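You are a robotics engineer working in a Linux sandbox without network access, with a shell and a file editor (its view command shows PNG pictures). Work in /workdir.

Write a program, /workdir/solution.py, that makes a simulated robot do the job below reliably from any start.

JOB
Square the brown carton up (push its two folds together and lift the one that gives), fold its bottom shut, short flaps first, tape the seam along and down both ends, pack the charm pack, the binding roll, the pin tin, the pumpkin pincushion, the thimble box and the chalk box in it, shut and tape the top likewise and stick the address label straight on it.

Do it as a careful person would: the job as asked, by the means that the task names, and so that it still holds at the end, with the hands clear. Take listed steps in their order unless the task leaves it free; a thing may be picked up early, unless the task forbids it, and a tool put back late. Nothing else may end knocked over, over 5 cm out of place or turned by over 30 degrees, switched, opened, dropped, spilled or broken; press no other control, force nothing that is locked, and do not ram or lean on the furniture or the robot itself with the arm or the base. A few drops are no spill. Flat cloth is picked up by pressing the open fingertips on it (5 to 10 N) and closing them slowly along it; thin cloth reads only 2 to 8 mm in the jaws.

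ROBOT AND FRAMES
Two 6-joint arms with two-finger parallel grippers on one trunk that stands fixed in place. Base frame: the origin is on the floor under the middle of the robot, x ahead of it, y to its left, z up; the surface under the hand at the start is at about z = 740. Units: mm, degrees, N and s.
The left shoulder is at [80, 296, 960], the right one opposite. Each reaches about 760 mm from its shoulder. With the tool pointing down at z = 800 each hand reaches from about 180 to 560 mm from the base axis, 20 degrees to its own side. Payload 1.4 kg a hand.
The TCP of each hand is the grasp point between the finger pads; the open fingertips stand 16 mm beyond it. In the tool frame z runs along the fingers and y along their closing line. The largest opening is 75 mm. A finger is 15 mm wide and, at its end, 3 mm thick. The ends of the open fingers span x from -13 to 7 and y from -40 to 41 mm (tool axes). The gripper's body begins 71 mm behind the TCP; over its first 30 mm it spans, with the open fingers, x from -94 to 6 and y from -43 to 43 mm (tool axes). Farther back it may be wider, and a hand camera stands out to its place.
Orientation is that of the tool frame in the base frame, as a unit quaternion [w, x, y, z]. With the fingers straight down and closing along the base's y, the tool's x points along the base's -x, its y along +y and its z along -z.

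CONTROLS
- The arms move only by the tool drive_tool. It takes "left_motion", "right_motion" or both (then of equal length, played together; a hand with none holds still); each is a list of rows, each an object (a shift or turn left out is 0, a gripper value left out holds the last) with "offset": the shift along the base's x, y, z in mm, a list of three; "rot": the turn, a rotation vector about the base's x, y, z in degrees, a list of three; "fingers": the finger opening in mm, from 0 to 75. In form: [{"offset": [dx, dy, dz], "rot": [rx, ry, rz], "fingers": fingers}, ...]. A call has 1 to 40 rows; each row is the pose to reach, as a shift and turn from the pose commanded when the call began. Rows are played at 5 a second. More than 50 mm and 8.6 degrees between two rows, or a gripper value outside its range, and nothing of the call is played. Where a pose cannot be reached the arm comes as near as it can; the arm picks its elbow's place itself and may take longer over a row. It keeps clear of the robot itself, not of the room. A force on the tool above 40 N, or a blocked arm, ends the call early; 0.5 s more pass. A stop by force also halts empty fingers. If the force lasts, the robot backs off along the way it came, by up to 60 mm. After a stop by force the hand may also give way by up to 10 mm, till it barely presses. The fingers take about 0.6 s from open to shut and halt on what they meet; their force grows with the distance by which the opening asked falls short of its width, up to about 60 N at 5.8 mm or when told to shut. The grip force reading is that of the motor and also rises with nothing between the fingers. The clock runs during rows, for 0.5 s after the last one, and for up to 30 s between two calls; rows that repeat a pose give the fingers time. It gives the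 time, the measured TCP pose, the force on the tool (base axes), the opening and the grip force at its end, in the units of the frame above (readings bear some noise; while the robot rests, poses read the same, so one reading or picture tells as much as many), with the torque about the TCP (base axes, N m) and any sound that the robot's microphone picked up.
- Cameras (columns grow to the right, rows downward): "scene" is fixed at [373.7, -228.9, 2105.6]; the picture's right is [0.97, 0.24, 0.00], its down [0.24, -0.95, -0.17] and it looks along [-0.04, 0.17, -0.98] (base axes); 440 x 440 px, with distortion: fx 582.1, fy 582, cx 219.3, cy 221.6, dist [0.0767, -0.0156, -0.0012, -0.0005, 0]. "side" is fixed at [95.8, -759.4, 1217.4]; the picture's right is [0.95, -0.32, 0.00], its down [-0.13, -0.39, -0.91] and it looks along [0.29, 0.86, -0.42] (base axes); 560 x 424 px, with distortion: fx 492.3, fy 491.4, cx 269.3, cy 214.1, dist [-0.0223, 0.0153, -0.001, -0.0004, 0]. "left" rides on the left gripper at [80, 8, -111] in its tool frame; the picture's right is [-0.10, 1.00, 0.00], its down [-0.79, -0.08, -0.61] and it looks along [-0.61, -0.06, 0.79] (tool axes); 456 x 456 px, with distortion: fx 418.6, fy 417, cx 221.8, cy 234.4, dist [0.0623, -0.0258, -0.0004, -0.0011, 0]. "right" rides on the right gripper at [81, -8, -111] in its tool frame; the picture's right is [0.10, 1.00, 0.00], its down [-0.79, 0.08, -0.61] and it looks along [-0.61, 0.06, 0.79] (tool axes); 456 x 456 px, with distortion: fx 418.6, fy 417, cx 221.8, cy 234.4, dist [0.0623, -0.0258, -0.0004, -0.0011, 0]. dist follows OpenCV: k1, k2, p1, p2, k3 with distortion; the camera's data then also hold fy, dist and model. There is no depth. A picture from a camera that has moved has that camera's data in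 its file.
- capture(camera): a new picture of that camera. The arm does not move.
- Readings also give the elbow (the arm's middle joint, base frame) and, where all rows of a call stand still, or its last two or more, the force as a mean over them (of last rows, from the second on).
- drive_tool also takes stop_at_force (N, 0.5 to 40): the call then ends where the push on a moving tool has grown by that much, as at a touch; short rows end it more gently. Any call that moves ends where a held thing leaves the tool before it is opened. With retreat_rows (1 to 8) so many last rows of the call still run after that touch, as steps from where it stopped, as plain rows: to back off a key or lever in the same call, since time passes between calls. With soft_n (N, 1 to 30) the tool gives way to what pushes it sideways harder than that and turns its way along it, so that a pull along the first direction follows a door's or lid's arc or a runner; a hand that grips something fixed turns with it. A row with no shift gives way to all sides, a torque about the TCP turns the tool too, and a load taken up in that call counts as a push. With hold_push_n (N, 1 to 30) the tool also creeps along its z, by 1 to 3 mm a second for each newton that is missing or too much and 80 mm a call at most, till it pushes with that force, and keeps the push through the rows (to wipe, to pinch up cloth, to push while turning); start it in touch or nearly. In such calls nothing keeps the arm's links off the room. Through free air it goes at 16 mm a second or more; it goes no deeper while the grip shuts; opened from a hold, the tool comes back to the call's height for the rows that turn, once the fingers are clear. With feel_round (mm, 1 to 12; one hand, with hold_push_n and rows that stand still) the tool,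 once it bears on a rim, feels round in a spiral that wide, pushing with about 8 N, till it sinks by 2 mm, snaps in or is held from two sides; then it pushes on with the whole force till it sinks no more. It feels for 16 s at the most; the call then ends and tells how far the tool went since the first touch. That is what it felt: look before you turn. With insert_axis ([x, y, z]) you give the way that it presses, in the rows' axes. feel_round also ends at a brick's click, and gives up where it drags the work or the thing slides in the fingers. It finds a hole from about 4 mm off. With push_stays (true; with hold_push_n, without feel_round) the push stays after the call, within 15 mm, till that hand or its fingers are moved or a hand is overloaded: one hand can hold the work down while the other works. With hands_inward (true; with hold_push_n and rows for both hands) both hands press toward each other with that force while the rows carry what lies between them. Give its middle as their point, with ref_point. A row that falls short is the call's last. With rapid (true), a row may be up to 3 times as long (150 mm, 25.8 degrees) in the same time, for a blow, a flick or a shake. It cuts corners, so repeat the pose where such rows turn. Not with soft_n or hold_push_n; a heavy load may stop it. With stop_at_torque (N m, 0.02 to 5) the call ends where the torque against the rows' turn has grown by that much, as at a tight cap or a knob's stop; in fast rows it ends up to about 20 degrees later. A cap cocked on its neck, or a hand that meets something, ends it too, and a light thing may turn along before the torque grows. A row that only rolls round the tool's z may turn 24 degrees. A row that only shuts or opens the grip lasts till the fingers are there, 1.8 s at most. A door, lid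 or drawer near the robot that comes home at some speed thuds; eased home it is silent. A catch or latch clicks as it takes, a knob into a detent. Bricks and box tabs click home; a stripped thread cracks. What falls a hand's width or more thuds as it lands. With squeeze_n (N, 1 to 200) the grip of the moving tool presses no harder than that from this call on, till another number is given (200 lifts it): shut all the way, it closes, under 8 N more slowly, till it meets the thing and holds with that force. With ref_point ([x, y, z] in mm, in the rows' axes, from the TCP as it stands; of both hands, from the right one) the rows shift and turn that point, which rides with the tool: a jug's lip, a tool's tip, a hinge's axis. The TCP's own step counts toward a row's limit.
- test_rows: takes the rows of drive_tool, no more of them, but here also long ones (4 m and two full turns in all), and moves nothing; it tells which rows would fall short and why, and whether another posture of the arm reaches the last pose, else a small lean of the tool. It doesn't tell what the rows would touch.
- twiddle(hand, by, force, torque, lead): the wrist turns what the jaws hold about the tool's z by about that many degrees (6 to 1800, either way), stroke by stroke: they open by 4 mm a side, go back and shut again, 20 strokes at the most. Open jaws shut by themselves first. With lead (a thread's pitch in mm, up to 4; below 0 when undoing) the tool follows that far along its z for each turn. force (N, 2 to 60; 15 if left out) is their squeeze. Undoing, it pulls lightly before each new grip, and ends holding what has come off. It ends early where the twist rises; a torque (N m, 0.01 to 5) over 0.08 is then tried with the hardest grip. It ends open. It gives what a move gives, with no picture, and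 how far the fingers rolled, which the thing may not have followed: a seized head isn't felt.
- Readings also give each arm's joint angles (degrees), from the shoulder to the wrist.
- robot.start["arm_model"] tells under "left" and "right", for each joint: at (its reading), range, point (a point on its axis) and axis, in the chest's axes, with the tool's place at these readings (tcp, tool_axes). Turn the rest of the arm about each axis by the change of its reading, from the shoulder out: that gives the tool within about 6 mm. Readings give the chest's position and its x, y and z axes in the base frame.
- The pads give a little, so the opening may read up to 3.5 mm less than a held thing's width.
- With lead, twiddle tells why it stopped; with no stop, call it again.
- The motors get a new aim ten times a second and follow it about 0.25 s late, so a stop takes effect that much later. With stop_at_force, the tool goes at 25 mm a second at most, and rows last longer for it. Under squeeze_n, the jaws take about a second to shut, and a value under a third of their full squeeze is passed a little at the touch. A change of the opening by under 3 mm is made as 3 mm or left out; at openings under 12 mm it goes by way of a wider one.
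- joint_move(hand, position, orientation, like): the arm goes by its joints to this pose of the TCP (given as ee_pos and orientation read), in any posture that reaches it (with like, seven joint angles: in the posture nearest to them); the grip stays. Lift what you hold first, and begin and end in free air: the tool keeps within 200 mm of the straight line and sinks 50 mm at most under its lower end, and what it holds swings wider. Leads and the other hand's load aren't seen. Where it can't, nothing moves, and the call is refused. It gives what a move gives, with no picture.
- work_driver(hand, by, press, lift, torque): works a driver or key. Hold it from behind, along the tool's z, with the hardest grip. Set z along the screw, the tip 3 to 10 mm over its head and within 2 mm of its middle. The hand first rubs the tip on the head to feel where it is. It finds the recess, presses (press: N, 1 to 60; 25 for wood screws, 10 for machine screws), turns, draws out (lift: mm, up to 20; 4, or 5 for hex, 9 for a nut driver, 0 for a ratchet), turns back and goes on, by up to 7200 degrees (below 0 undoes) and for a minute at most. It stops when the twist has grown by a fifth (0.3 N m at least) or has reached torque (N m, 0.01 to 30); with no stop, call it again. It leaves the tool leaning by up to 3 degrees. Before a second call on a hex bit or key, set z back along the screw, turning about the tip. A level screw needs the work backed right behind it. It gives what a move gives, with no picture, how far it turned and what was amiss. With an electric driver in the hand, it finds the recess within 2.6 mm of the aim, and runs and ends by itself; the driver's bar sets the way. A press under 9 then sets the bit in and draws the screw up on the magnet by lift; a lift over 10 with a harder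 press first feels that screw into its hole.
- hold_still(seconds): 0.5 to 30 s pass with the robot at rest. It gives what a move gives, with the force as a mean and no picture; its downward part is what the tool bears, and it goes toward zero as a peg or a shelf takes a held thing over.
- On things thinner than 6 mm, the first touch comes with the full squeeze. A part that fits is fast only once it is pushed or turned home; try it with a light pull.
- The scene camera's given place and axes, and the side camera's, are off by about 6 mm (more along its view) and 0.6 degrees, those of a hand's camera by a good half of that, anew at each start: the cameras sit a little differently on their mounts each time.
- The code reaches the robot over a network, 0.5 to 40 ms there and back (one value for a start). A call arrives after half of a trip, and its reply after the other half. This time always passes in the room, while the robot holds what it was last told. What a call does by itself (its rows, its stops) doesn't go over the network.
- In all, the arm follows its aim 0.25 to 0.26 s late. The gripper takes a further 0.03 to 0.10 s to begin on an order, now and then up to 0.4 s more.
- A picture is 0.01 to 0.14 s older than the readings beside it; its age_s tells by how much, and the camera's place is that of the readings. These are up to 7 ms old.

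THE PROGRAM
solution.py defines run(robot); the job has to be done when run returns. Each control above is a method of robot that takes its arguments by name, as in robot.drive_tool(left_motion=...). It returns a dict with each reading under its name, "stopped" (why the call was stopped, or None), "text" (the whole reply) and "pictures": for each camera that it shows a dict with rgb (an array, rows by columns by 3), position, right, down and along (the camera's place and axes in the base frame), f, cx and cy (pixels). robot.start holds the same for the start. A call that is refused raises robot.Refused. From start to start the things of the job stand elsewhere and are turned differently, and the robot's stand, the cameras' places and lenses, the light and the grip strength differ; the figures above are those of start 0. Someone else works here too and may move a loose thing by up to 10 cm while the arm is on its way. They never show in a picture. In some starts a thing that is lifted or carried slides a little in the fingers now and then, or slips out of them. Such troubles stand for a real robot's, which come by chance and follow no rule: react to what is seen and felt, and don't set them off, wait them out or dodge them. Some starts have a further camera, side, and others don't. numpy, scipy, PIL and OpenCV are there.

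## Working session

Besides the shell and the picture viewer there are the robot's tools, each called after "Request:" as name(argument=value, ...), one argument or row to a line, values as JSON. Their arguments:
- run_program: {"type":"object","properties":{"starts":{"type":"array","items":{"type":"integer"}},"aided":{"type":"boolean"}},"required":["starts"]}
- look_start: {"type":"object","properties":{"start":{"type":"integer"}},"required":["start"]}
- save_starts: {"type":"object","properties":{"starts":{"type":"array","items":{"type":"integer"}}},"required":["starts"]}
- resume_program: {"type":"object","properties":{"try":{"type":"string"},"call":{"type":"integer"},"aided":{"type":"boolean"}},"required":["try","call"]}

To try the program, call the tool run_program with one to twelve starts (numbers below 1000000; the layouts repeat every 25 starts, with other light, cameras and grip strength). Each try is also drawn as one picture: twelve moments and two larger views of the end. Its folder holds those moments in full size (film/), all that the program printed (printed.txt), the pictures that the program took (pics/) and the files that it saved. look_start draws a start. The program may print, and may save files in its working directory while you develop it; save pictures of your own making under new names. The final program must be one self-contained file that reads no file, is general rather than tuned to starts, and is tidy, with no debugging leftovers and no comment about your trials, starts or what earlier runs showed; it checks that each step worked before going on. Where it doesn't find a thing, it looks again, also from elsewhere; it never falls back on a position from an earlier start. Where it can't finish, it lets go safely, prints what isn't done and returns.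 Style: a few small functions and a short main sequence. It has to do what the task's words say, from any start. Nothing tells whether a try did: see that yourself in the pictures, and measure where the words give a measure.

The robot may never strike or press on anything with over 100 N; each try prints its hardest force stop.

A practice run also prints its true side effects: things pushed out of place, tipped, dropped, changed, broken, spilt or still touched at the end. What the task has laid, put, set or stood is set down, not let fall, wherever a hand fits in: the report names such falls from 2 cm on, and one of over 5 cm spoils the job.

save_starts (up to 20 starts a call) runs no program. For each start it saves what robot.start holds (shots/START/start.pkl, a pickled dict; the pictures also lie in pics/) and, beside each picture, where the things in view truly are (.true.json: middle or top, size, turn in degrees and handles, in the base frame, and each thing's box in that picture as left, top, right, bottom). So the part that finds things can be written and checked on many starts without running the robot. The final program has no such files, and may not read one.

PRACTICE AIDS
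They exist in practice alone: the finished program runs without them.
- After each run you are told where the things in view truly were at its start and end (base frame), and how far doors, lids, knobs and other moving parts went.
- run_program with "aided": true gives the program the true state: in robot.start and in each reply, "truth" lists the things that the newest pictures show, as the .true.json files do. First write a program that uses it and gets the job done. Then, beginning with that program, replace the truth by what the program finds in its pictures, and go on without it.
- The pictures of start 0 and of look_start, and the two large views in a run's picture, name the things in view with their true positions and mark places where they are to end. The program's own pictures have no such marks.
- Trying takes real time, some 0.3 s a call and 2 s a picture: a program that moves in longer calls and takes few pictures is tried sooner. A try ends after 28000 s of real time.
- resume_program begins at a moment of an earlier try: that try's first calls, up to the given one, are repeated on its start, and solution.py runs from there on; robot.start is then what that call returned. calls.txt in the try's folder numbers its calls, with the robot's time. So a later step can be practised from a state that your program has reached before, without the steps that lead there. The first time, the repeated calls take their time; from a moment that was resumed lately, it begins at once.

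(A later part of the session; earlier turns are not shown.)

```bash
cd /workdir && cat src/carton.py
```

```text
# ---------------------------------------------------------------- the carton

FAR, LEFT, NEAR, RIGHT = range(4)  # its walls and flaps; far and near are the long ones


@dataclasses.dataclass
class Carton:
    """The opened carton. Its rim frame lies in the end that is worked on: z out of it, x through the far wall."""
    rim: Pose
    skew: float = 0  # degrees out of square
    flaps: tuple = (0, 0, 0, 0)  # how far those at the rim are folded in
    foot: float = 0  # and those at the other end

    def but(self, **changes):
        return dataclasses.replace(self, **changes)

    @property
    def height(self):
        return 104 + 68 * cos(self.foot)

    def hinge(self, k):
        """The frame on a flap's crease, with x outward."""
        s = 1 if k < 2 else -1
        if k % 2:
            return self.rim * upright((0, 102 * s, -4), 90 * k + self.skew)
        return self.rim * upright(72 * s * vec(cos(self.skew), sin(self.skew), 0), 90 * k)

    def flap(self, k, angle):
        return self.hinge(k) * Pose(R=rotmat(-angle * Y))

    def blocks(self):
        blocks = []
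        for k, angle in enumerate(self.flaps):
            hinge, wide, deep = self.hinge(k), (200, 140)[k % 2], (102, 94)[k % 2]
            blocks += [Block(hinge * Pose(-deep / 2 * Z), (4, wide + 4, deep)),
                       Block(hinge * Pose(R=rotmat(-angle * Y)) * Pose(35 * Z), (4, wide - 2, 70)),
                       Block(hinge * Pose(-deep * Z, rotmat(self.foot * Y)) * Pose(-35 * Z), (4, wide - 2, 70))]
        return blocks

    def changed(self, numbers):
        """The carton shifted and turned on the table, skewed, and with its flaps folded further."""
        x, y, yaw, skew, *folds = numbers
        middle = self.rim * (-51 * Z)
        sink = 72 * (cos(self.skew + skew) - cos(self.skew)) * self.rim.R[2, 0]
        return self.but(rim=upright(middle + (x, y, sink), yaw) * (self.rim + -middle), skew=self.skew + skew, flaps=np.add(self.flaps, folds))

    def leaning(self, turn, lean):
        """Tool axes that lean from upright toward a heading in the rim frame."""
        return self.rim.R @ rotmat(turn * Z) @ rotmat(-lean * Y) @ DOWN


def believe(g, carton):
    g.carton, g.things["carton"] = carton, carton.blocks()
    return carton


def track(g, *guesses, hands=SIDE, skew=4, flaps=8):
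    """Looks at the carton and fits each guess to the pictures; gives the best."""
    believe(g, guesses[0])
    views = []
    for turn in (0, 45, -45):
        views += look(g, np.mean(solids(g.things["carton"]), (0, 1)), hands, turn, 450)
        hidden, fits = solids(g.blocks("carton", "clutter")), []
        for carton in guesses:
            for spread, grain in (((40, 40, 15, skew, 0, 0, 0, 0), 3), ((5, 5, 3, skew / 2, *[flaps] * 4), 0.8)):
                numbers, contrast = fit(views, BROWN, lambda n: solids(carton.changed(n).blocks()), np.zeros(8), spread, hidden, grain)
                carton = carton.changed(numbers)
            fits.append((contrast, carton))
        contrast, carton = max(fits, key=lambda pair: pair[0])
        state(g, "track %s skew %.0f flaps %s %s" % (DEV.off(carton), carton.skew, np.round(carton.flaps), ["%.2f" % f[0] for f in fits]))
        if contrast > 0.25:
            return believe(g, carton)
    raise Failed("the carton is not to be seen")


def tube(flat, angle):
    """The carton that lies where the flat one did, with its short walls raised by an angle."""
    return Carton(flat * Pose((-51, 70 - 72 * cos(angle), 2 + 72 * sin(angle)), rotmat(-90 * Y)), angle - 90)


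def work_spot(g):
    """The place on the table where both hands can best work on the carton, with its seam toward the left shoulder."""
    fixed = clearance(g, g.blocks("carton", "gun", *GOODS), brink=40)
    handy = 3 * np.minimum(fixed, 150) + 1.5 * np.minimum(clearance(g, g.things["gun"], brink=200), 220) - away((410, -160))
    place = GRID.reshape(-1, 3)[handy.argmax()]
    return upright(place, heading(shoulder("left") - place) - 96)


# ---------------------------------------------------------------- squaring up

def at_folds(flat, x, lift=0, height=6):
    """The hands at the two folds of the flat carton, the right one on its arc as that fold rises by an angle."""
    left = tip(vec(x, 173, 3.5), rotmat(-39 * X) @ DOWN)
    radius = np.interp(lift, (30, 60), (140, 132))
    right = tip(vec(x, -36 - radius * cos(lift), height + 1.5 + radius * sin(lift)), axes(vec(0, 0.15, -1), Y))
    return dict(left=flat * left, right=flat * right)


def astride(flat, angle):
    """The right hand with its fingers 50 mm apart, one on either side of the raised fold."""
    lean = min(30, 87 - angle / 2)
    slope = min(90 - angle, lean)
    fold = vec(0, -30 - 144 * cos(angle), 5 + 144 * sin(angle))
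    return flat * tip(fold + 25 * vec(0, cos(lean) + 2 * sin(lean) * sin(slope) / cos(slope), -sin(lean)), rotmat(lean * X) @ rotmat(-28 * Y) @ DOWN)


def swept(flat, there):
    """The room that the flat carton takes as it slides to another place and is folded over to the left there."""
    slide = [block for share in (1, 0.6, 0.3) for block in bulk("carton", flat.toward(there, share)) if there is not flat]
    return [Block(there * Pose(172 * Y, rotmat(27 * X)) * Pose((0, 70, 40)), (242, 140, 80)), *slide]


def plan_squaring(g, flat):
    """Where the flat carton is to lie, and where along its folds the hands are to push."""
    fixed = g.blocks("carton", *GOODS)
    crowding = min(0, apart(g.things["carton"], fixed) - 8)

    def slack(there, x):
        yield ((there * (70 * Y))[0] - 335) / 5
        yield 50 * on_table(g, there * vec((-60, -170, 0), (-60, 185, 0))) - 30
        for lift in (0, 90):
            yield from (room(g.arms[hand], pose + there.R @ (0, 8 * SIDE[hand], 2), 10, fixed) for hand, pose in at_folds(there, x, lift).items())
        wedge, *slide = swept(flat, there)
        yield from (apart([block], fixed) - crowding for block in slide)
        yield apart(g.things["label"], [wedge]) + 5

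    def rate(option):
        cost, there, x = option
        yield 12 - cost / 50
        yield from (spare * (2.5 if there is flat else 1) for spare in slack(there, x))
        yield 12 - cost / 50 - len(in_way(g, swept(flat, there)))

    places = [placed(numbers) for numbers in itertools.product(range(340, 521, 15), range(-330, -59, 10), range(-8, 21, 4))]
    moves = [(0, flat)] + [(50 + np.dot(flat.gap(there), (0.4, 1.5)), there) for there in places]
    options = sorted(((cost + abs(x), there, x) for cost, there in moves for x in (0, -30)), key=lambda option: option[0])
    (_, there, x), rating = best(options, rate)
    log("squaring", np.round(there.p - flat.p)[:2], there.gap(flat)[1], x, rating)
    check(rating > -3, "there is no room to square the carton up")
    return there, x


def drag(g, flat, there, force=8):
    """Slides the flat carton along the table under the open fingertips of both hands."""
    ways = {}
    for hand, s in SIDE.items():
        tracks = [[flat.toward(there, share) * vec(x, s * y, 11 - s) for share in np.linspace(0, 1, 6)] for y in (110, 70) for x in (-30, -70, 20)]
        options = [[tip(p, attitudes(hand, p, [lean], [turn], [turn])[0]) for p in track]
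                   for lean in (15, 25, 0, 35, 45) for turn in (0, 30, -30) for track in tracks]
        above, *ways[hand] = choose(g, hand, [[way[0] + 40 * Z] + way for way in options], 50, "carton")
        travel(g, hand, above, 50)
    g.move(speed=80, **{hand: way[0] for hand, way in ways.items()})
    g.move(push=dict.fromkeys(SIDE, -force * Z), **{hand: way[0] for hand, way in ways.items()})
    g.move(speed=40, push={hand: force * (0.45 * unit(way[-1].p - way[-2].p) - Z) for hand, way in ways.items()}, **ways)
    state(g, "dragged")
    g.move(speed=80, **{hand: [g.arms[hand].pose, way[-1] + 60 * Z] for hand, way in ways.items()})
    g.left.idle = g.right.idle = True


def raise_fold(g, flat, x, height):
    """Pushes the two folds together and lifts the right one; the left hand stays at its fold."""
    across = flat.R[:, 1]
    start = at_folds(flat, x, 0, height)
    for hand, s in SIDE.items():
        travel(g, hand, start[hand] + 8 * s * across + 70 * Z, 20 * (hand == "right"))
    g.move(speed=80, **{hand: start[hand] + 8 * s * across + 8 * Z for hand, s in SIDE.items()})
    g.lead(limit=3, tries=2, near=1.5, right=[start["right"] + -8 * across])
    g.move(speed=30, push=dict(left=-2 * Z, right=g.right.push), left=[start["left"] + 8 * across, start["left"]], right=start["right"])
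    state(g, "at folds")
    g.move(push=dict(left=-18 * across - 5.5 * Z, right=18 * across), **start)
    state(g, "pushed", True)
    g.move(speed=30, push=dict(right=18 * across), right=at_folds(flat, x, 12)["right"])
    state(g, "lifted")
    for angles, force in (((20, 30), 6), ((45, 60, 75, 90), 2), ((70, 50), 0.5)):
        g.move(speed=50, push=dict(left=-force * across - 4 * Z, right=force * across),
               left=start["left"], right=[at_folds(flat, x, angle)["right"] for angle in angles])
        state(g, "a%d" % angles[-1])
    g.move(speed=80, right=[g.right.goal + -45 * across, g.right.goal + (60 * Z - 60 * across)])


def overfold(g, carton):
    """Leads the raised fold on past upright, so far that the carton springs back to square."""
    flat = carton.rim * tube(Pose(), carton.skew + 90).rim.inv()
    first, across = carton.skew + 90, flat.R[:, 1]
    travel(g, "right", astride(flat, first) * Pose(-50 * Z) + -12 * across, 50)
    g.move(speed=60, right=astride(flat, first) + -12 * across)
    g.play(dict(right=[(astride(flat, angle), 2.5 * across - np.interp(angle, (70, 100), (0, 6)) * Z) for angle in np.linspace(first, 100, 12)]))
    g.move(push=dict(right=across - 8 * Z), right=astride(flat, 100), left=g.left.goal)
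    state(g, "astride", True)
    g.move(left=[g.left.goal + (15 * across + 30 * Z), g.left.goal + (110 * across + 130 * Z)])
    park(g, "left")
    g.move(speed=60, push=dict(right=-4 * Z), right=[astride(flat, angle) for angle in (115, 130, 139)])
    state(g, "over", True)
    g.move(speed=60, right=[astride(flat, 120), astride(flat, 100) + 40 * Z, astride(flat, 90) + 80 * Z])


def square_up(g):
    """Opens the flat carton into a square tube."""
    heights = itertools.cycle((6, 4, 8, 2))
    for _ in range(9):
        flat = locate(g, "carton")
        there, x = plan_squaring(g, flat)
        if make_room(g, swept(flat, there)):
            continue
        if there is not flat:
            drag(g, flat, there)
            note(g, "carton", there)
            continue
        raise_fold(g, flat, x, next(heights))
        carton = track(g, tube(flat, 45), tube(flat, 4), hands=["right"], skew=10, flaps=0)
        if carton.skew > -70:
            overfold(g, carton)
            carton = track(g, tube(flat, 88), skew=10, flaps=0)
            check(abs(carton.skew) < 15, "the carton does not stay square")
            return
        g.move(left=g.left.goal + 80 * Z)
    raise Failed("the carton does not open")


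# ---------------------------------------------------------------- folding the flaps

def take_flap(g, hand, k, along, R):
    """Grips an upright flap; gives the hand's pose for any angle of it."""
    carton = g.carton
    grasp = carton.flap(k, 0).inv() * tip(carton.flap(k, 0) * vec(0, along, 48), R)
    pose = carton.flap(k, 0) * grasp
    travel(g, hand, pose * Pose(-50 * Z), 45)
    g.move(speed=80, **{hand: pose})
    g.grip(rows=4, squeeze=25, **{hand: 0})
    state(g, "flap")
    check(1 < g.arms[hand].width < 6, "the flap is not in the fingers")
    return lambda angle: carton.flap(k, angle) * grasp


def bend(g, hand, held, start, most, rest):
    """Bends a gripped flap in, eases it back to where it stays by itself, and lets go."""
    g.play({hand: [(held(angle), -3.5 * Z) for angle in range(start, most + 1, 5)] + [(held(angle), -Z) for angle in range(most, rest - 1, -5)]})
    state(g, "bent")
    g.relax()
    g.grip(**{hand: 28})
    g.move(speed=80, **{hand: g.arms[hand].goal * Pose(-55 * Z)})


def crease_short_flaps(g):
    """Bends both short flaps part of the way in, where they brace the carton square."""
    for k in (LEFT, RIGHT):
        bend(g, "right", take_flap(g, "right", k, 3 * (2 - k), g.carton.leaning(g.carton.skew, 30)), 0, 60, 25)
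        believe(g, g.carton.but(flaps=(0, 26, 0, 26 * (k == RIGHT))))
    track(g, g.carton.but(skew=g.carton.skew / 2))


def press_short_flaps(g):
    """Pushes both short flaps shut, each hand backing the other, and leaves the right one with a finger on each."""
    carton, seam = g.carton, g.carton.rim.R[:, 1]
    _, first, _, second = carton.flaps

    def left(angle):
        return tip(carton.flap(LEFT, angle) * vec(6, 0, np.interp(angle, (25, 80), (42, 33))), carton.leaning(-85, 62))

    def right(angle, radius=46):
        return tip(carton.flap(RIGHT, angle) * vec(3, -5, radius) + 38 * seam, carton.leaning(0, 30))

    travel(g, "left", left(first - 40) + 10 * Z, 0)
    travel(g, "right", right(second - 25) + 45 * Z, 75)
    g.right.point = vec(0, -37, 16)
    g.move(speed=80, left=[left(first - 25), left(first)], right=[right(second, 12) + -12 * seam, right(second, 12)])
    for angle in np.linspace(first, 96, 5)[1:]:
        g.lead(left=[left(angle)], right=[right(second, 12)])
    state(g, "l98", True)
    g.move(speed=60, right=right(second))
    for angle in np.linspace(second, 82, 4)[1:]:
        g.lead(left=[left(96)], right=[right(angle)])
    state(g, "r82", True)
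    g.lead(near=2, right=[right(82, 62)])
    g.right.point = vec(0, 0, 16)
    g.lead(near=2, right=[right(90, 63)])
    g.move(left=[left(90), left(96) + (40 * seam + 25 * Z)])
    g.lead(near=2, right=[right(90, 63)])
    state(g, "held", True)
    believe(g, carton.but(flaps=(carton.flaps[FAR], 90, carton.flaps[NEAR], 90)))


def fold_long_flaps(g):
    """Folds the far flap in with the left hand until it keeps the short ones down, and then the near one with the right."""
    carton = g.carton

    def near(angle):
        radius, lean = (np.interp(angle, (0, 90), ends) for ends in ((56, 42), (58, 40)))
        return tip(carton.flap(NEAR, angle) * vec(4, -55, radius), carton.leaning(28, lean))

    far = take_flap(g, "left", FAR, 72, carton.leaning(-90, 58))
    g.play(dict(left=[(far(angle), -4 * Z) for angle in range(0, 43, 6)]))
    state(g, "far42", True)
    check(g.left.width < 9, "the long flap jams on the short ones")
    g.left.point = far(0).inv() * (carton.hinge(FAR) * (72 * Y))
    g.move(push=dict(left=-12 * Z), left=far(42))
    g.move(speed=80, right=g.right.goal + carton.rim.R @ (0, -15, 95))
    state(g, "out", True)
    believe(g, carton.but(flaps=(45, 90, 0, 90)))
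    travel(g, "right", near(-25), 0)
    g.move(speed=80, right=near(0))
    g.lead(right=map(near, (15, 30, 50, 70, 90)), left=[far(46)] * 5)
    state(g, "n90", True)
    g.play(dict(left=[(far(angle), -4 * Z) for angle in range(46, 71, 6)]))
    g.move(speed=60, push=dict(left=-4 * Z), left=[far(70)] * 3, right=[near(70), near(45), near(35)])
    g.move(right=[near(35) + 50 * Z, near(35) + carton.rim.R @ (-20, -100, 60)])
    g.left.point, g.right.idle = vec(0, 0, 16), True
    bend(g, "left", far, 70, 70, 35)


def fold_shut(g):
    """Folds the flaps at the rim in, the short ones first; they spring back part of the way."""
    crease_short_flaps(g)
    press_short_flaps(g)
    fold_long_flaps(g)
    flaps = track(g, g.carton.but(skew=0, flaps=(36, 85, 45, 85))).flaps
    check(min(flaps[::2]) > 20 and min(flaps[1::2]) > 65, "the flaps do not stay folded")


# ---------------------------------------------------------------- standing up and turning over

def stand_up(g, spot):
    """Raises the lying carton by its upper flap and stands it on a spot."""
    carton = g.carton
    body = Pose((74, 0, carton.height))
    start, end = carton.rim * (Pose(R=rotmat(-90 * Y)) * body).inv(), spot * Pose(-74 * X)

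    def way(pitch, slant, camera):
        R = axes(vec(0, sin(slant), -cos(slant)), camera * vec(0, cos(slant), sin(slant)))

        def hold(ground, tilt, deep=28, ahead=0, below=25):
            """The hand on the flap of the tilted carton, by how deep in and how far below it the lower finger is."""
            edge = ground * Pose(R=rotmat((tilt - 90) * Y)) * body * Pose((72, 0, 70))
            return edge * Pose((-below, 0, -deep), rotmat(ahead * Y)) * tip(25 * X, R)

        return [hold(start, 0, -30, pitch, 12), hold(start, 0, 13, pitch, 16), hold(start, pitch / 2, 21, pitch / 2, 2), hold(start, pitch),
                *(hold(start.toward(end, s) + 12 * Z, pitch + (72 - pitch) * s) for s in (0, 0.33, 0.67, 1)), hold(end + Z, 72),
                hold(end, 90, 30, -18, 29), hold(end, 90, -15, -18, 29)]

    def rate(option):
        hand, pitch, slant, camera = option
        yield 20 - abs(slant) / 8 - (pitch - 30) / 2
        for k, pose in enumerate(way(pitch, slant, camera)):
            yield room(g.arms[hand], pose, 50, g.blocks("carton"), carton.blocks()[3:] if k < 2 else ())

    (hand, *choice), rating = best(itertools.product(SIDE, (30, 40, 50), range(-70, 71, 10), (1, -1)), rate)
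    poses = way(*choice)
    log("stand", hand[0], *choice, rating)
    check(rating > 0, "no hand can raise the carton")
    park(g, OTHER[hand])
    travel(g, hand, poses[0], 50)
    g.move(speed=60, **{hand: poses[1:4]})
    g.grip(rows=4, squeeze=30, **{hand: 0})
    state(g, "gripped", True)
    check(g.arms[hand].width > 1, "the flap is not in the fingers")
    g.move(speed=80, **{hand: poses[4:9]})
    g.grip(**{hand: 35})
    g.move(speed=60, **{hand: poses[9:]})
    return track(g, carton.but(rim=spot + carton.height * Z))
```

```bash
cd /workdir && cat src/plan.py src/tape.py
```

```text
# ---------------------------------------------------------------- keeping clear

CUBE = np.array(list(itertools.product((-1, 1), repeat=3)))


class Block:
    """A box-shaped obstacle."""

    def __init__(self, pose, size):
        self.pose, self.half = pose, np.asarray(size, float) / 2

    @property
    def corners(self):
        return self.pose * (CUBE * self.half)


def upright(p, yaw=0.0):
    return Pose(p, rotmat(yaw * Z))


def tip(p, R):
    """The tool pose with these axes whose fingertips are at p."""
    return Pose(p - 16 * R[:, 2], R)


def attitudes(hand, p, leans=(10, 22, 34, 46, 58, 68), turns=range(-90, 91, 30), rolls=range(-100, 101, 25)):
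    """Tool axes to choose from at a point: leaning away from the shoulder, turned to either side, and rolled."""
    out = heading(p - shoulder(hand))
    return [rotmat((out + t) * Z) @ rotmat(-a * Y) @ rotmat((r - t) * Z) @ DOWN for a in leans for t in turns for r in rolls]


@functools.cache
def gripper_balls(width):
    """Balls (x, y, z, radius) that fill the gripper in tool axes, the fingertips first."""
    finger = ((16, 2, (-5, 4)), (0, 4.5, (-19, -8, 2)), (-18, 7.5, (-32, -16, -1)), (-34, 10, (-52, -28, -4)), (-52, 12, (-84, -58, -32, -6)))
    balls = [(x, s * (width / 2 + r), z, r) for z, r, xs in finger for x in xs for s in (1, -1)]
    balls += [(x, y, -68, 13) for x in (-82, -57, -32, -7) for y in (-31, 0, 31)]
    balls += [(-44, 0, z, 31) for z in (-95, -120, -145, -170)]
    return np.array(balls + [(x, 0, -117, 8) for x in (0, 20, 40, 60)] + [(88, 0, -113, 22)], float)


def lowest(pose, width):
    """The height of the gripper's lowest point."""
    balls = gripper_balls(round(width))
    return ((pose * balls[:, :3])[:, 2] - balls[:, 3]).min()


def arm_balls(arm, pose, width):
    """Balls that fill the gripper, the wrist and the arm, and last what it holds."""
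    s, q = SIDE[arm.name], joints(arm.name, pose)[0]
    out = vec(cos(q[0]), -s * sin(q[0]), 0)
    pitch = q[1:4].sum() - 90
    ahead, above = out * cos(pitch) - Z * sin(pitch), out * sin(pitch) + Z * cos(pitch)
    wrist = pose * vec(-44, 0, -166.3)
    root = shoulder(arm.name) + 20 * out
    elbow = root + 264 * (out * sin(q[1]) + Z * cos(q[1]))
    shares = np.array([[0], [0.2], [0.4], [0.6], [0.8]])
    links = np.vstack([wrist + 40 * above, wrist + 80 * above, wrist - 37 * ahead,
                       (wrist - 74 * ahead) * (1 - shares) + elbow * shares, elbow * (1 - shares) + root * shares])
    balls = gripper_balls(round(width))
    return (np.vstack([pose * balls[:, :3], links, pose * arm.held[:, :3]]),
            np.concatenate([balls[:, 3], np.full(len(links), 38), arm.held[:, 3]]))


def distances(points, blocks):
    """Signed distance from each point to the nearest block."""
    p, R, half = (np.array(a) for a in zip(*((b.pose.p, b.pose.R, b.half) for b in blocks)))
    d = np.abs((points - p[:, None]) @ R) - half[:, None]
    return (np.linalg.norm(np.maximum(d, 0), axis=2) + np.minimum(d.max(2), 0)).min(0)


def lining(blocks):
    """Balls (x, y, z, radius) that line the sides of some lying blocks."""
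    balls = []
    for block in blocks:
        radius = max(10, block.half.min())
        xs, ys = (np.linspace(-1, 1, 1 + math.ceil(half / radius)) for half in block.half[:2])
        centres = block.pose * ([(x, y, 0) for x in xs for y in ys if 1 in (abs(x), abs(y))] * (block.half - radius))
        balls.append(np.insert(centres, 3, radius, 1))
    return np.vstack(balls)


def apart(blocks, others):
    """The gap between two sets of blocks."""
    balls = lining(blocks)
    return (distances(balls[:, :3], others) - balls[:, 3]).min()


def between(one, other):
    """The gap between two sets of balls."""
    return (cdist(one[0], other[0]) - one[1][:, None] - other[1]).min()


BODY = [Block(Pose(p), size) for p, size in (((55, 300, 930), (115, 115, 140)), ((55, -300, 930), (115, 115, 140)),
                                             ((40, 0, 845), (260, 860, 80)), ((0, 0, 1300), (100, 100, 900)))]


def gap(arm, pose, width, blocks, touched=(), other=None):
    """The millimetres that an arm keeps from everything; its fingertips may meet the table and what is touched."""
    points, radii = balls = arm_balls(arm, pose, width)
    gaps = [(points[10:, 2] - radii[10:]).min() + 8 - TABLE, (distances(points[:56], BODY) - radii[:56]).min()]
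    if blocks:
        gaps.append((distances(points, blocks) - radii).min())
    if touched:
        gaps.append((distances(points[16:], touched) - radii[16:]).min())
    if other:
        gaps.append(between(balls, other) - 10)
    return min(gaps)


def room(arm, pose, *surroundings):
    """The least that a pose leaves to spare, in degrees of a joint or in millimetres."""
    margin = arm.margin(pose)
    return margin - 50 if margin < 0 else min(margin, gap(arm, pose, *surroundings))


def route(start, end, spare):
    """Joint angles that lead from start to end and keep clear, grown as a tree from either end."""
    ends = [(q, spare(q) - 2) for q in (start, end)]

    def free(a, b):
        steps = np.linspace(a, b, 2 + int(np.abs(b - a).max() / 2))
        return all(spare(q) >= min(20, *(least + norm(q - e) / 2 for e, least in ends)) for q in steps[::-1])

    if free(start, end):
        return [start, end]
    trees, rng = ([[start]], [[end]]), np.random.default_rng(0)
    for k in range(1500):
        mine, theirs = trees[k % 2], trees[1 - k % 2]
        way = mine[int(len(mine) * rng.random() ** 2)]
        q = np.clip(way[-1] + rng.normal(0, 1, 6) * rng.uniform(5, 30), LIMITS[:, 0] + 8, LIMITS[:, 1] - 8)
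        if free(way[-1], q):
            mine.append(way + [q])
            near = min(theirs, key=lambda w: norm(w[-1] - q))
            if free(q, near[-1]):
                return (mine[-1] + near[::-1])[::-1 if k % 2 else 1]
    raise Failed("no free way for the arm")


def partner(g, hand):
    """The balls of the other arm, unless it can make way."""
    other = g.arms[OTHER[hand]]
    return None if other.idle else arm_balls(other, other.pose, other.width)


def travel(g, hand, goal, width=None):
    """Takes a hand to a pose, clear of everything, and sets its fingers."""
    arm, other, blocks = g.arms[hand], g.arms[OTHER[hand]], g.blocks()
    start, end = arm.angles(arm.goal), arm.angles(goal)
    if width is not None and width < arm.width - 5:
        g.grip(**{hand: width})
    arm.idle, balls = False, arm_balls(other, other.pose, other.width)
    if other.idle and min(between(arm_balls(arm, arm.true(q), 75), balls) for q in np.linspace(start, end, 12)) < 50:
        park(g, other.name)
        balls = arm_balls(other, other.pose, other.width)

    def spare(q):
        pose = forward(hand, q)[0]
        sound = norm(joints(hand, pose)[0] - q) < 1 and norm((pose * vec(-44, 0, -166) - shoulder(hand))[:2]) > 70
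        return gap(arm, arm.true(q), max(arm.width, width or 0), blocks, (), balls) if sound else -np.inf

    if arm.margin(goal) < -5 or spare(end) < -5:
        raise Failed(f"the {hand} hand cannot get to {np.round(goal.p)}")
    g.play({hand: [(arm.true(q), 0 * Z) for q in route(start, end, spare)[1:]]}, None if width is None else {hand: width})
    if arm.astray:
        g.settle(arm)


def best(options, rate):
    """The option whose worst rating is highest, and that rating; rate yields an option's ratings one by one."""
    winner, record = None, -np.inf
    for option in options:
        worst = np.inf
        for rating in rate(option):
            worst = min(worst, rating)
            if worst <= record:
                break
        else:
            winner, record = option, worst
    return winner, record


def choose(g, hand, ways, width, *touched):
    """Of some ways, the best ones first, one that the hand can follow clear of all but the things that it is to touch."""
    surroundings = g.blocks(*touched), [b for name in touched for b in g.things[name]], partner(g, hand)

    def rate(option):
        yield 15 - 8 * option[0] / len(ways)
        yield from (room(g.arms[hand], pose, width, *surroundings) for pose in option[1])

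    (number, way), rating = best(enumerate(ways), rate)
    log("chose", number, "of", len(ways), rating)
    check(rating > -3, f"the {hand} hand has no room at {np.round(way[0].p)}")
    return way


PARK = {hand: Pose((230, 480 * s, 990), rotmat(30 * s * Z) @ DOWN) for hand, s in SIDE.items()}


def park(g, *hands):
    for hand in hands or SIDE:
        if g.arms[hand].goal.gap(PARK[hand])[0] > 20:
            travel(g, hand, PARK[hand])
        g.arms[hand].idle = True


# ---------------------------------------------------------------- taping

TAPING = Pose((-52, -17, 30), axes(vec(sin(10), 0, -cos(10)), X))  # the grasp of the gun, with the camera over its roll
ROLLER = vec(141, -50, 29)


def heard(g, sound):
    return re.search(rf"\b{sound}\b", g.reply["text"]) is not None


def work_space(spot):
    """The room that the carton takes as it is stood up and turned over."""
    return [Block(spot * Pose((20, 0, 40)), (270, 260, 80))]


def turn_gun(g):
    """Lays the gun down beside the carton, turned so that the right hand can grasp it for taping."""
    gun, blocks = g.frames["gun"] or locate(g, "gun"), g.blocks("gun") + work_space(g.spot)
    frames = [upright(gun.p + (x, y, 0), yaw) for x in range(-160, 81, 20) for y in range(-100, 101, 20) for yaw in range(0, 121, 8)]

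    def rate(frame):
        yield 14 - np.dot(gun.gap(frame), (1 / 40, 1 / 60))
        yield g.right.margin(frame * TAPING) - 3
        yield 50 * on_table(g, frame * vec((-50, 0, 0), (30, 70, 0), (30, -60, 0))) - 30
        yield apart(bulk("gun", frame), blocks)
        yield from reaching(g, "right", "gun", frame, TAPING)

    frame, rating = best(frames, rate)
    log("rest", np.round(frame.p - gun.p)[:2], heading(frame.R[:, 0]), rating)
    check(rating > -3, "there is no room to turn the gun")
    shift(g, "gun", [frame])


def take_gun(g):
    for _ in range(3):
        gun = g.frames["gun"] or locate(g, "gun")
        if min(reaching(g, "right", "gun", gun, TAPING)) > 0:
            return pick(g, "gun", lambda frame: ("right", TAPING))
        turn_gun(g)
    raise Failed("the gun cannot be grasped for taping")


def rolling(rim, along, height, turn):
    """The right hand with the gun's roller at a place in the seam's plane; a positive turn lets the handle trail."""
    R = rotmat(turn * X) @ np.column_stack([-Z, -Y, -X])
    return rim * Pose((0, along, height), R) * Pose(-ROLLER) * TAPING


def roll(g, stations, ahead=0, down=0, speed=40):
    """Takes the roller through some stations with a push along the seam and one downward; tells whether tape came off."""
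    rim = g.carton.rim
    g.move(speed=speed, spin=25, push=dict(right=rim.R @ (0, ahead, -down)), right=[rolling(rim, *station) for station in stations])
    log("roll", stations[-1], np.round(rim.inv() * (g.right.pose * g.right.point)), np.round(g.right.force @ rim.R))
    return heard(g, "rip")


def bear_down(g, ahead=0):
    g.move(push=dict(left=g.carton.rim.R @ (0, ahead, -17)), left=g.left.goal)


def lift_off(g):
    g.move(left=[g.left.goal, g.left.goal + g.carton.rim.R @ (0, 15, 30)])
    g.left.idle = True


def hold_seam(g):
    """Presses both long flaps shut with the left hand, near its end of the seam."""
    def pose(height):
        return tip(g.carton.rim * vec(0, 72, height), g.carton.leaning(-88, 50))

    travel(g, "left", pose(75), 75)
    g.move(left=pose(42))
    g.lead(limit=25, near=3, left=map(pose, (30, 15, 3)))
    g.grip(left=28)
    bear_down(g)
    state(g, "seam held", True)
    believe(g, g.carton.but(flaps=(90,) * 4))


def hold_aside(g):
    """Holds the carton down on the far side of the seam, clear of the gun's way over its left end."""
    rim, blocks = g.carton.rim, g.things["carton"]
    way = [arm_balls(g.right, rolling(rim, *station), 22) for station in ((60, 14, -58), (115, 14, -58), (113, -55, -58), (120, -55, -35))]
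    way = [np.concatenate(column) for column in zip(*way)]
    options = [tip(rim * vec(55, 72, 3), R) for R in attitudes("left", rim.p, (20, 32, 44, 56, 68), range(-90, 16, 15))]
    pose, rating = best(options, lambda pose: [room(g.left, pose, 0, (), blocks), between([a[16:] for a in arm_balls(g.left, pose, 0)], way)])
    log("aside", pose.R[:, 2] @ rim.R * 10, rating)
    travel(g, "left", pose * Pose(-25 * Z) + 10 * Z, 0)
    g.move(speed=50, left=pose)
    bear_down(g)


def lay_tape(g):
    """Rolls tape up the right end of the carton, along the seam and down the left end, and cuts it."""
    travel(g, "right", rolling(g.carton.rim, -150, -20, 42))
    roll(g, [(-120, -44, 42)], speed=60)
    bear_down(g, -3)
    stuck = [roll(g, [(-114, -44, 42), (-114, -2, 42)], ahead=7, speed=25)]
    state(g, "wall", True)
    roll(g, [(-115, -2, 42), (-114, 10, 42), (-104, 17, 36), (-93, 16, 30)])
    bear_down(g)
    stuck.append(roll(g, [(-93, 14, 30), (10, 14, 10)], down=7))
    state(g, "mid", True)
    lift_off(g)
    park(g, "left")
    roll(g, [(35, 14, -25), (55, 14, -58)], down=6)
    hold_aside(g)
    stuck.append(roll(g, [(93, 14, -58)], down=7))
    state(g, "end", True)
    roll(g, [(93, 14, -58), (110, 16, -58), (120, 4, -58), (117, -9, -58)])
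    bear_down(g, 3)
    stuck.append(roll(g, [(115, -9, -58), (115, -50, -58)], ahead=-6, speed=25))
    state(g, "down", True)
    for turn in (-45, -35, -25, -15):
        roll(g, [(115, -55, turn)], ahead=-5.5)
        if heard(g, "snap"):
            break
    roll(g, [(116, -55, turn), (145, -45, turn), (145, 50, -50)], speed=60)
    lift_off(g)
    state(g, "taped %s" % stuck, True)
    return all(stuck)


def tape(g):
    """Tapes the folded flaps at the rim shut, and lays the gun down where it was taken from."""
    take_gun(g)
    g.right.point = TAPING.inv() * ROLLER
    track(g, g.carton, hands=["left"], skew=1, flaps=3)
    hold_seam(g)
    stuck = lay_tape(g)
    g.right.point = vec(0, 0, 16)
    park(g, "left")
    put(g, "right", "gun", TAPING, g.frames["gun"])
    flaps = track(g, g.carton, skew=1).flaps
    check(stuck and min(flaps) > 75, "the tape does not hold")
```

```bash
cd /workdir && cat src/things.py src/goods.py
```

```text
# ---------------------------------------------------------------- the things on the table

BROWN = like([(0.36, -0.16, 0), (0.53, -0.46, -1.8)], [(0.16, 0.2, 9), (0.24, 0.4, 1.2)])
RED = like((1.1, 0.1, 0), (0.62, 0.3, 9))
SLATE = like((0.11, 0.3, -0.8), (0.13, 0.22, 1.0))
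WHITE = like((0.17, 0.17, 0.65), (0.17, 0.25, 0.7))
PALETTE = dict(table=(0, 0.02, -0.1), teal=(-0.36, 0.06, -0.1), green=(0, -0.45, -0.3), grey=(0.12, 0.23, -0.1),
               white=(0.19, 0.13, 0.5), tan=(0.28, -0.14, 0), purple=(0.46, 0.58, -0.8), pink=(0.5, 0.11, 0),
               orange=(0.66, -0.46, -0.2), red=(1.15, 0.14, -0.9))
REACH = np.any([np.linalg.norm((GRID - shoulder(hand))[..., :2], axis=2) < 800 for hand in SIDE], axis=0)
ROUND = np.array([(cos(a), sin(a), z) for z in (-1, 1) for a in range(0, 360, 30)])
SQUARE = np.tile(CUBE, (3, 1))
PLUMP = np.array([(r * cos(a), r * sin(a), z) for r, z in ((0.65, -1), (1, -0.5), (1, 0.25), (0.6, 0.85)) for a in range(0, 360, 30)])
GOODS = {  # form, size, and the percentages of its colours
    "pumpkin pincushion": (PLUMP, (51, 51, 32), dict(orange=92, green=4, tan=4)),
    "chalk box": (CUBE, (66, 42, 20), dict(white=54, pink=23, red=23)),
    "thimble box": (CUBE, (36, 36, 32), dict(purple=40, white=38, grey=14, table=8)),
    "binding roll": (ROUND, (52, 52, 38), dict(green=44, tan=40, table=13, white=3)),
    "charm pack": (CUBE, (55, 55, 24), dict(tan=48, grey=31, white=21)),
    "pin tin": (ROUND, (50, 50, 21), dict(white=48, table=21, grey=19, teal=12))}


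def placed(numbers):
    """The frame on the table at an x, a y and a yaw."""
    return upright((*numbers[:2], TABLE), numbers[2])


def part(form, centre, size):
    return form * np.array(size) / 2 + centre


def rigid(*parts):
    """The shape of a thing that is made of these convex parts."""
    return lambda numbers: placed(numbers) * np.array(parts)


FLAT = rigid(part(CUBE, (0, 70, 3), (242, 200, 6)), part(CUBE, (0, -70, 10), (242, 200, 5)), part(CUBE, (0, 0, 4), (234, 338, 6)))
GUN = rigid(part(SQUARE, (-90.5, -17, 29), (127, 22, 30)), part(ROUND, (34, 10, 54), (72, 72, 2)))
LABEL = rigid(part(CUBE, (0, 0, 75), (90, 56, 0.4)))
BULK = dict(  # the centres and sizes of the blocks that each thing fills
    carton=[((0, 0, 6), (242, 340, 12))],
    gun=[((-90, -17, 29), (128, 24, 30)), ((34, 10, 29), (108, 80, 58)), ((34, 10, 29), (80, 108, 58)), ((117, -22, 28), (76, 82, 56))],
    label=[((37.5, 0, 38), (118, 120, 76)), ((0, 0, 75), (90, 56, 2))],
    **{name: [(size[2] / 2 * Z, size)] for name, (_, size, _) in GOODS.items()})


def bulk(name, frame):
    return [Block(frame * Pose(centre), size) for centre, size in BULK[name]]


def note(g, name, frame):
    g.frames[name], g.things[name] = frame, bulk(name, frame)
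    return frame


def solids(blocks):
    return [block.corners for block in blocks]


def filled(colours):
    """The tone of anything but bare table, with each edge halfway up its blur."""
    apart = np.linalg.norm((colours - np.float32((0, 0.01, -0.1))) / np.float32((0.085, 0.16, 1.6)), axis=2)
    tones = np.clip(2.5 * (apart / np.maximum(1, 0.42 * cv2.dilate(apart, disc(3))) - 1), -1, 1)
    return cv2.morphologyEx(tones, cv2.MORPH_CLOSE, disc(2))


def likeness(views, mix, height, radius, hidden):
    """For each place on the table, how well the colours round it match a mix, up to 1."""
    shares = 1e-3
    for view in views:
        colours = view.sample(view.colours, GRID + height * Z).reshape(-1, 3)
        nearest = cdist(colours, list(PALETTE.values()), "sqeuclidean", w=(1, 1, 0.02)).argmin(1).reshape(GRID.shape[:2])
        shares = shares + np.eye(len(PALETTE))[nearest] * view.shows(GRID + height * Z, hidden)[..., None]
    shares = np.abs(cv2.filter2D(shares, -1, disc(radius // 4)))
    return np.sqrt(shares / shares.sum(2, keepdims=True)) @ np.sqrt([mix.get(colour, 0) / 100 for colour in PALETTE])


def map_table(g, views):
    """Notes where the table is, and as clutter whatever else stands on it; what is large and white is a leaning board."""
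    bare, white, seen = False, False, False
    for view in views:
        bare |= view.sample(view.free & (filled(view.colours) < 0), GRID) > 0.5
        white |= view.sample(view.free & (WHITE(view.colours) > 0), GRID) > 0.5
        seen |= view.shows(GRID, solids(g.blocks("clutter") + BODY[2:3]), 4) > 0.99
    wide = cv2.morphologyEx(np.uint8(bare), cv2.MORPH_OPEN, disc(2))
    _, numbers, stats, _ = cv2.connectedComponentsWithStats(wide)
    g.table = cv2.fillConvexPoly(0 * wide, cv2.convexHull(cv2.findNonZero(wide * (stats[numbers, 4] > 500))), 1)
    lumps = cv2.morphologyEx((seen & ~bare) * cv2.erode(g.table, disc(2)), cv2.MORPH_OPEN, disc(2))
    _, numbers, stats, _ = cv2.connectedComponentsWithStats(lumps)
    boards = lumps * (np.bincount(numbers.ravel(), white.ravel()) > 500 + 0.5 * stats[:, 4])[numbers]
    heights = np.where(boards, np.minimum(np.cumsum(boards, 0) // 8 + 1, 5) * 56, 40 * lumps)
    g.things["clutter"] = []
    for height in np.unique(heights)[1:]:
        level = cv2.morphologyEx(np.uint8(heights == height), cv2.MORPH_OPEN, disc(2))
        for contour in cv2.findContours(level, cv2.RETR_EXTERNAL, cv2.CHAIN_APPROX_SIMPLE)[0]:
            centre, size, yaw = cv2.minAreaRect(np.float32(GRID[contour[..., 1], contour[..., 0], :2]))
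            g.things["clutter"].append(Block(placed((*centre, yaw)) + height / 2 * Z, (*size, height)))


def find(g, views, name, tone, shape, height, yaws, within=True):
    """The x, y and yaw of a thing, or None if the pictures do not show it."""
    hidden = solids(g.blocks(name, "clutter"))
    numbers, rating = spot(views, tone, shape, height, yaws, hidden, g.table & REACH & within)
    numbers, contrast = fit(views, tone, shape, numbers, (6, 6, 8 * (len(yaws) > 1)), hidden, 0.6)
    log(name, numbers, "%.2f %.2f" % (rating, contrast))
    return numbers if rating > 0.2 and contrast > 0.15 else None


def find_flat(g, views):
    """The frame of the flat carton, with y toward the fold where its short panel lies on top."""
    numbers = find(g, views, "carton", BROWN, FLAT, 8, range(-90, 90, 6))
    if numbers is not None:
        slots = np.array([[(x, y + d, 10) for x in (-105, -85, -65, 65, 85, 105) for y in (30, -30)] for d in range(-6, 7)])
        darkest = views[0].sample(views[0].colours[..., 2], placed(numbers) * slots).min(0).reshape(-1, 2).mean(0)
        return note(g, "carton", placed(numbers + 180 * Z * darkest.argmin()))


def find_gun(g, views):
    """The frame of the tape gun, with x from its handle to its roller."""
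    numbers = find(g, views, "gun", RED, GUN, 48, range(0, 360, 8))
    if numbers is not None:
        return note(g, "gun", placed(numbers))


def find_label(g, views):
    """The frame under the label, with x from its free end onto the feeder."""
    likely = likeness(views, dict(grey=50, white=50), 75, 50, solids(g.blocks("label", "clutter"))) > 0.75
    numbers = find(g, views, "label", WHITE, LABEL, 75, range(0, 180, 8), likely)
    if numbers is not None:
        ends = placed(numbers) * np.array([[(x, y, 75) for x in (70, -70)] for y in range(-50, 51, 10)])
        slate = sum(view.sample(SLATE(view.colours) * view.free, ends).sum(0) for view in views)
        return note(g, "label", placed(numbers + 180 * Z * slate.argmax()))


def find_good(g, views, name):
    """The frame under one of the goods."""
    form, size, mix = GOODS[name]
    likely = likeness(views, mix, 16, 26, solids(g.blocks(*GOODS, "clutter"))) * (g.table & REACH)
    yaws = range(0, 180, 10) if form is CUBE else (0,)
    numbers = find(g, views, name, filled, rigid(part(form, size[2] / 2 * Z, size)), size[2] / 2, yaws, likely > max(0.85, likely.max() - 0.03))
    if numbers is not None:
        return note(g, name, placed(numbers))


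FINDERS = dict(carton=find_flat, gun=find_gun, label=find_label, **{name: functools.partial(find_good, name=name) for name in GOODS})


def take_stock(g, views):
    """Notes the frames of all things, with None for those that the pictures do not show."""
    map_table(g, views)
    g.frames = {name: finder(g, views) for name, finder in FINDERS.items()}
    map_table(g, views)


def locate(g, name, hands=SIDE):
    """Looks for a thing where it was last seen, then from other sides and all over the table; gives its frame."""
    table = GRID[g.table & REACH > 0]
    last = table.mean(0) if g.frames[name] is None else g.frames[name].p
    views = []
    for point, turn in [(last, 0), (last, 40), *((vec(table[:, 0].min() + 200, y, TABLE), 0) for y in (200, -100, -400))]:
        views += look(g, point, SIDE if views else hands, turn)
        frame = FINDERS[name](g, views)
        if frame is not None:
            return frame
    raise Failed(f"the {name} is not to be seen")


def on_table(g, points):
    i, j = np.int32((points - GRID[0, 0])[:, :2].T / 4 + 0.5)
    return g.table[i.clip(0, len(GRID) - 1), j.clip(0, GRID.shape[1] - 1)].all()


def clearance(g, blocks, brink=0):
    """For each place, the mm to the nearest block, or to so far beyond the table's edge."""
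    free = cv2.dilate(g.table, disc(brink // 4))
    for solid in solids(blocks):
        cv2.fillConvexPoly(free, cv2.convexHull(np.int32((solid - GRID[0, 0])[:, 1::-1] / 4 + 0.5)), 0)
    return 4 * cv2.distanceTransform(free, cv2.DIST_L2, 5)


def away(point):
    """For each place, the mm along the table to a point."""
    return np.linalg.norm(GRID[..., :2] - point[:2], axis=2)


def touch_table(g, hand):
    """Sets a hand's fingertips on a free place of the table; gives the arm and its joint angles there."""
    arm = g.arms[hand]
    handy = np.minimum(clearance(g, g.blocks()), 60) - np.abs(away(shoulder(hand)) - 390) / 6 - np.abs(GRID[..., 1]) / 20
    place = GRID.reshape(-1, 3)[handy.argmax()]
    pose, _ = best((tip(place, R) for R in attitudes(hand, place, (10, 25, 40))), lambda p: [room(arm, p, 0, g.blocks())])
    travel(g, hand, pose + 60 * Z, 0)
    g.move(**{hand: pose + 20 * Z})
    hanging = arm.lag[2]
    for depth in range(-10, 40, 5):
        g.move(speed=25, **{hand: pose + -depth * Z})
        if arm.lag[2] < hanging - 12:
            touch = arm, arm.q
            g.move(**{hand: pose + 100 * Z})
            travel(g, hand, PARK[hand], 75)
            return touch
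    raise Failed(f"the {hand} hand does not feel the table")


def get_ready(g):
    """Calibrates the arms and the cameras, and finds the things."""
    views = survey(g)
    pairs = matches(views)
    calibrate(g, views, pairs)
    take_stock(g, views)
    g.play({hand: [(PARK[hand], 0 * Z)] for hand in SIDE})
    calibrate(g, views, pairs, [touch_table(g, hand) for hand in SIDE])
    take_stock(g, views)


# ---------------------------------------------------------------- picking up and putting down

HOVER = 70 * Z


def grasps(name, lean):
    """Tool poses in a good's frame that hold it by its sides; a positive lean lowers the camera."""
    if name == "gun":
        return [Pose((-75, -17, 30), rotmat(-lean / 2 * Y) @ DOWN)]
    form, size, _ = GOODS[name]
    yaws = range(0, 360, 90 if form is CUBE else 20)
    height = 15 if form is PLUMP else max(14, size[2] - 9)
    return [upright(height * Z, yaw) * Pose(R=rotmat(-lean * Y) @ DOWN) * Pose((4, 0, -8)) for yaw in yaws]


def thickness(name, grasp):
    """The width of a thing between the fingers."""
    return BULK[name][0][1][np.abs(grasp.R[:2, 1]).argmax()]


def opening(name, grasp):
    return min(75, thickness(name, grasp) + 26)


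def holds(arm, name, grasp):
    return abs(arm.width - thickness(name, grasp) + 2) < 9


def reaching(g, hand, name, frame, grasp):
    """Rates how a hand can take or leave a thing in a frame."""
    return (room(g.arms[hand], frame * grasp + lift, opening(name, grasp), g.blocks(name)) for lift in (0 * Z, HOVER))


def approach(g, name, plan):
    """Brings a hand over a thing, until a look from there shows it still in its place; gives the plan for that place."""
    over = None
    for _ in range(5):
        frame = g.frames[name] or locate(g, name)
        hand, grasp, *rest = plan(frame)
        park(g, OTHER[hand])
        travel(g, hand, frame * grasp + HOVER, opening(name, grasp))
        if over and over.gap(frame)[0] < 15:
            return hand, grasp, *rest
        over, g.frames[name] = frame, FINDERS[name](g, [View(g, "scene"), View(g, hand)])
    raise Failed(f"the {name} does not stay where it is seen")


def pick(g, name, plan):
    """Lifts a thing; plan gives the hand, the grasp and anything else for the frame in which it lies."""
    squeeze, weight = (10, 0.4) if name in GOODS else (200, 4.3)
    for _ in range(4):
        hand, grasp, *rest = approach(g, name, plan)
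        arm, pose = g.arms[hand], g.frames[name] * grasp
        g.move(speed=80, **{hand: pose})
        if norm(arm.lag) < 10:
            g.grip(rows=5, squeeze=squeeze, **{hand: 0})
        state(g, "took " + name)
        if holds(arm, name, grasp):
            arm.load = weight, grasp.inv() * np.mean([centre for centre, _ in BULK[name]], 0)
            g.move(speed=80, **{hand: pose + HOVER})
        if holds(arm, name, grasp):
            del g.things[name]
            arm.held = lining(bulk(name, grasp.inv()))
            return hand, grasp, *rest
        let_go(g, hand, opening(name, grasp))
        g.move(**{hand: pose + HOVER})
        g.frames[name], arm.idle = None, True
    raise Failed(f"the {name} cannot be picked up")


def let_go(g, hand, width):
    arm = g.arms[hand]
    arm.load, arm.held = (0.0, np.zeros(3)), np.zeros((0, 4))
    g.move(**{hand: arm.goal})
    g.grip(**{hand: width})


def put(g, hand, name, grasp, frame):
    """Sets what a hand holds down on the table; if it is lost on the way, it has to be looked for."""
    travel(g, hand, frame * grasp + HOVER)
    kept = holds(g.arms[hand], name, grasp)
    if kept:
        g.move(speed=70, **{hand: frame * grasp})
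    let_go(g, hand, opening(name, grasp))
    g.move(**{hand: frame * grasp + HOVER})
    g.arms[hand].idle = True
    note(g, name, frame)
    if not kept:
        locate(g, name)


def shift(g, name, frames):
    """Moves a good to one of some frames, the best ones first."""
    def plan(frame):
        takes = [(min(18 - lean / 4, 69 - thickness(name, grasp), *reaching(g, hand, name, frame, grasp)), hand, grasp)
                 for hand in SIDE for lean in range(0, 51, 10) for grasp in grasps(name, lean)]

        def rate(option):
            (number, there), (spare, hand, grasp) = option
            yield min(spare, 12 - 8 * number / len(frames))
            yield from reaching(g, hand, name, there, grasp)

        ((_, there), (_, hand, grasp)), rating = best(itertools.product(enumerate(frames), takes), rate)
        log("shift", name[:5], hand[0], np.round(there.p[:2]), rating)
        check(rating > -3, f"there is no room to move the {name}")
        return hand, grasp, there

    hand, grasp, there = pick(g, name, plan)
    put(g, hand, name, grasp, there)


def likeliest(liking, yaws, count=12):
    """Frames at the places that are liked best, 24 mm apart."""
    order = np.argsort(-liking[::6, ::6], axis=None)[:count]
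    return [upright(place, yaw) for place in GRID[::6, ::6].reshape(-1, 3)[order] for yaw in yaws]


def in_way(g, blocks):
    return [name for name in GOODS if name in g.things and apart(g.things[name], blocks) < 5]


def make_room(g, blocks):
    """Moves goods out of some blocks, toward the left arm; tells whether there were any."""
    names = in_way(g, blocks)
    for name in names:
        free = np.minimum(clearance(g, g.blocks(name) + blocks, brink=16), away(work_spot(g).p) - 150)
        shift(g, name, likeliest(np.minimum(free, 55) - np.abs(away(shoulder("left")) - 380) / 12, range(0, 360, 30)))
    return bool(names)
```

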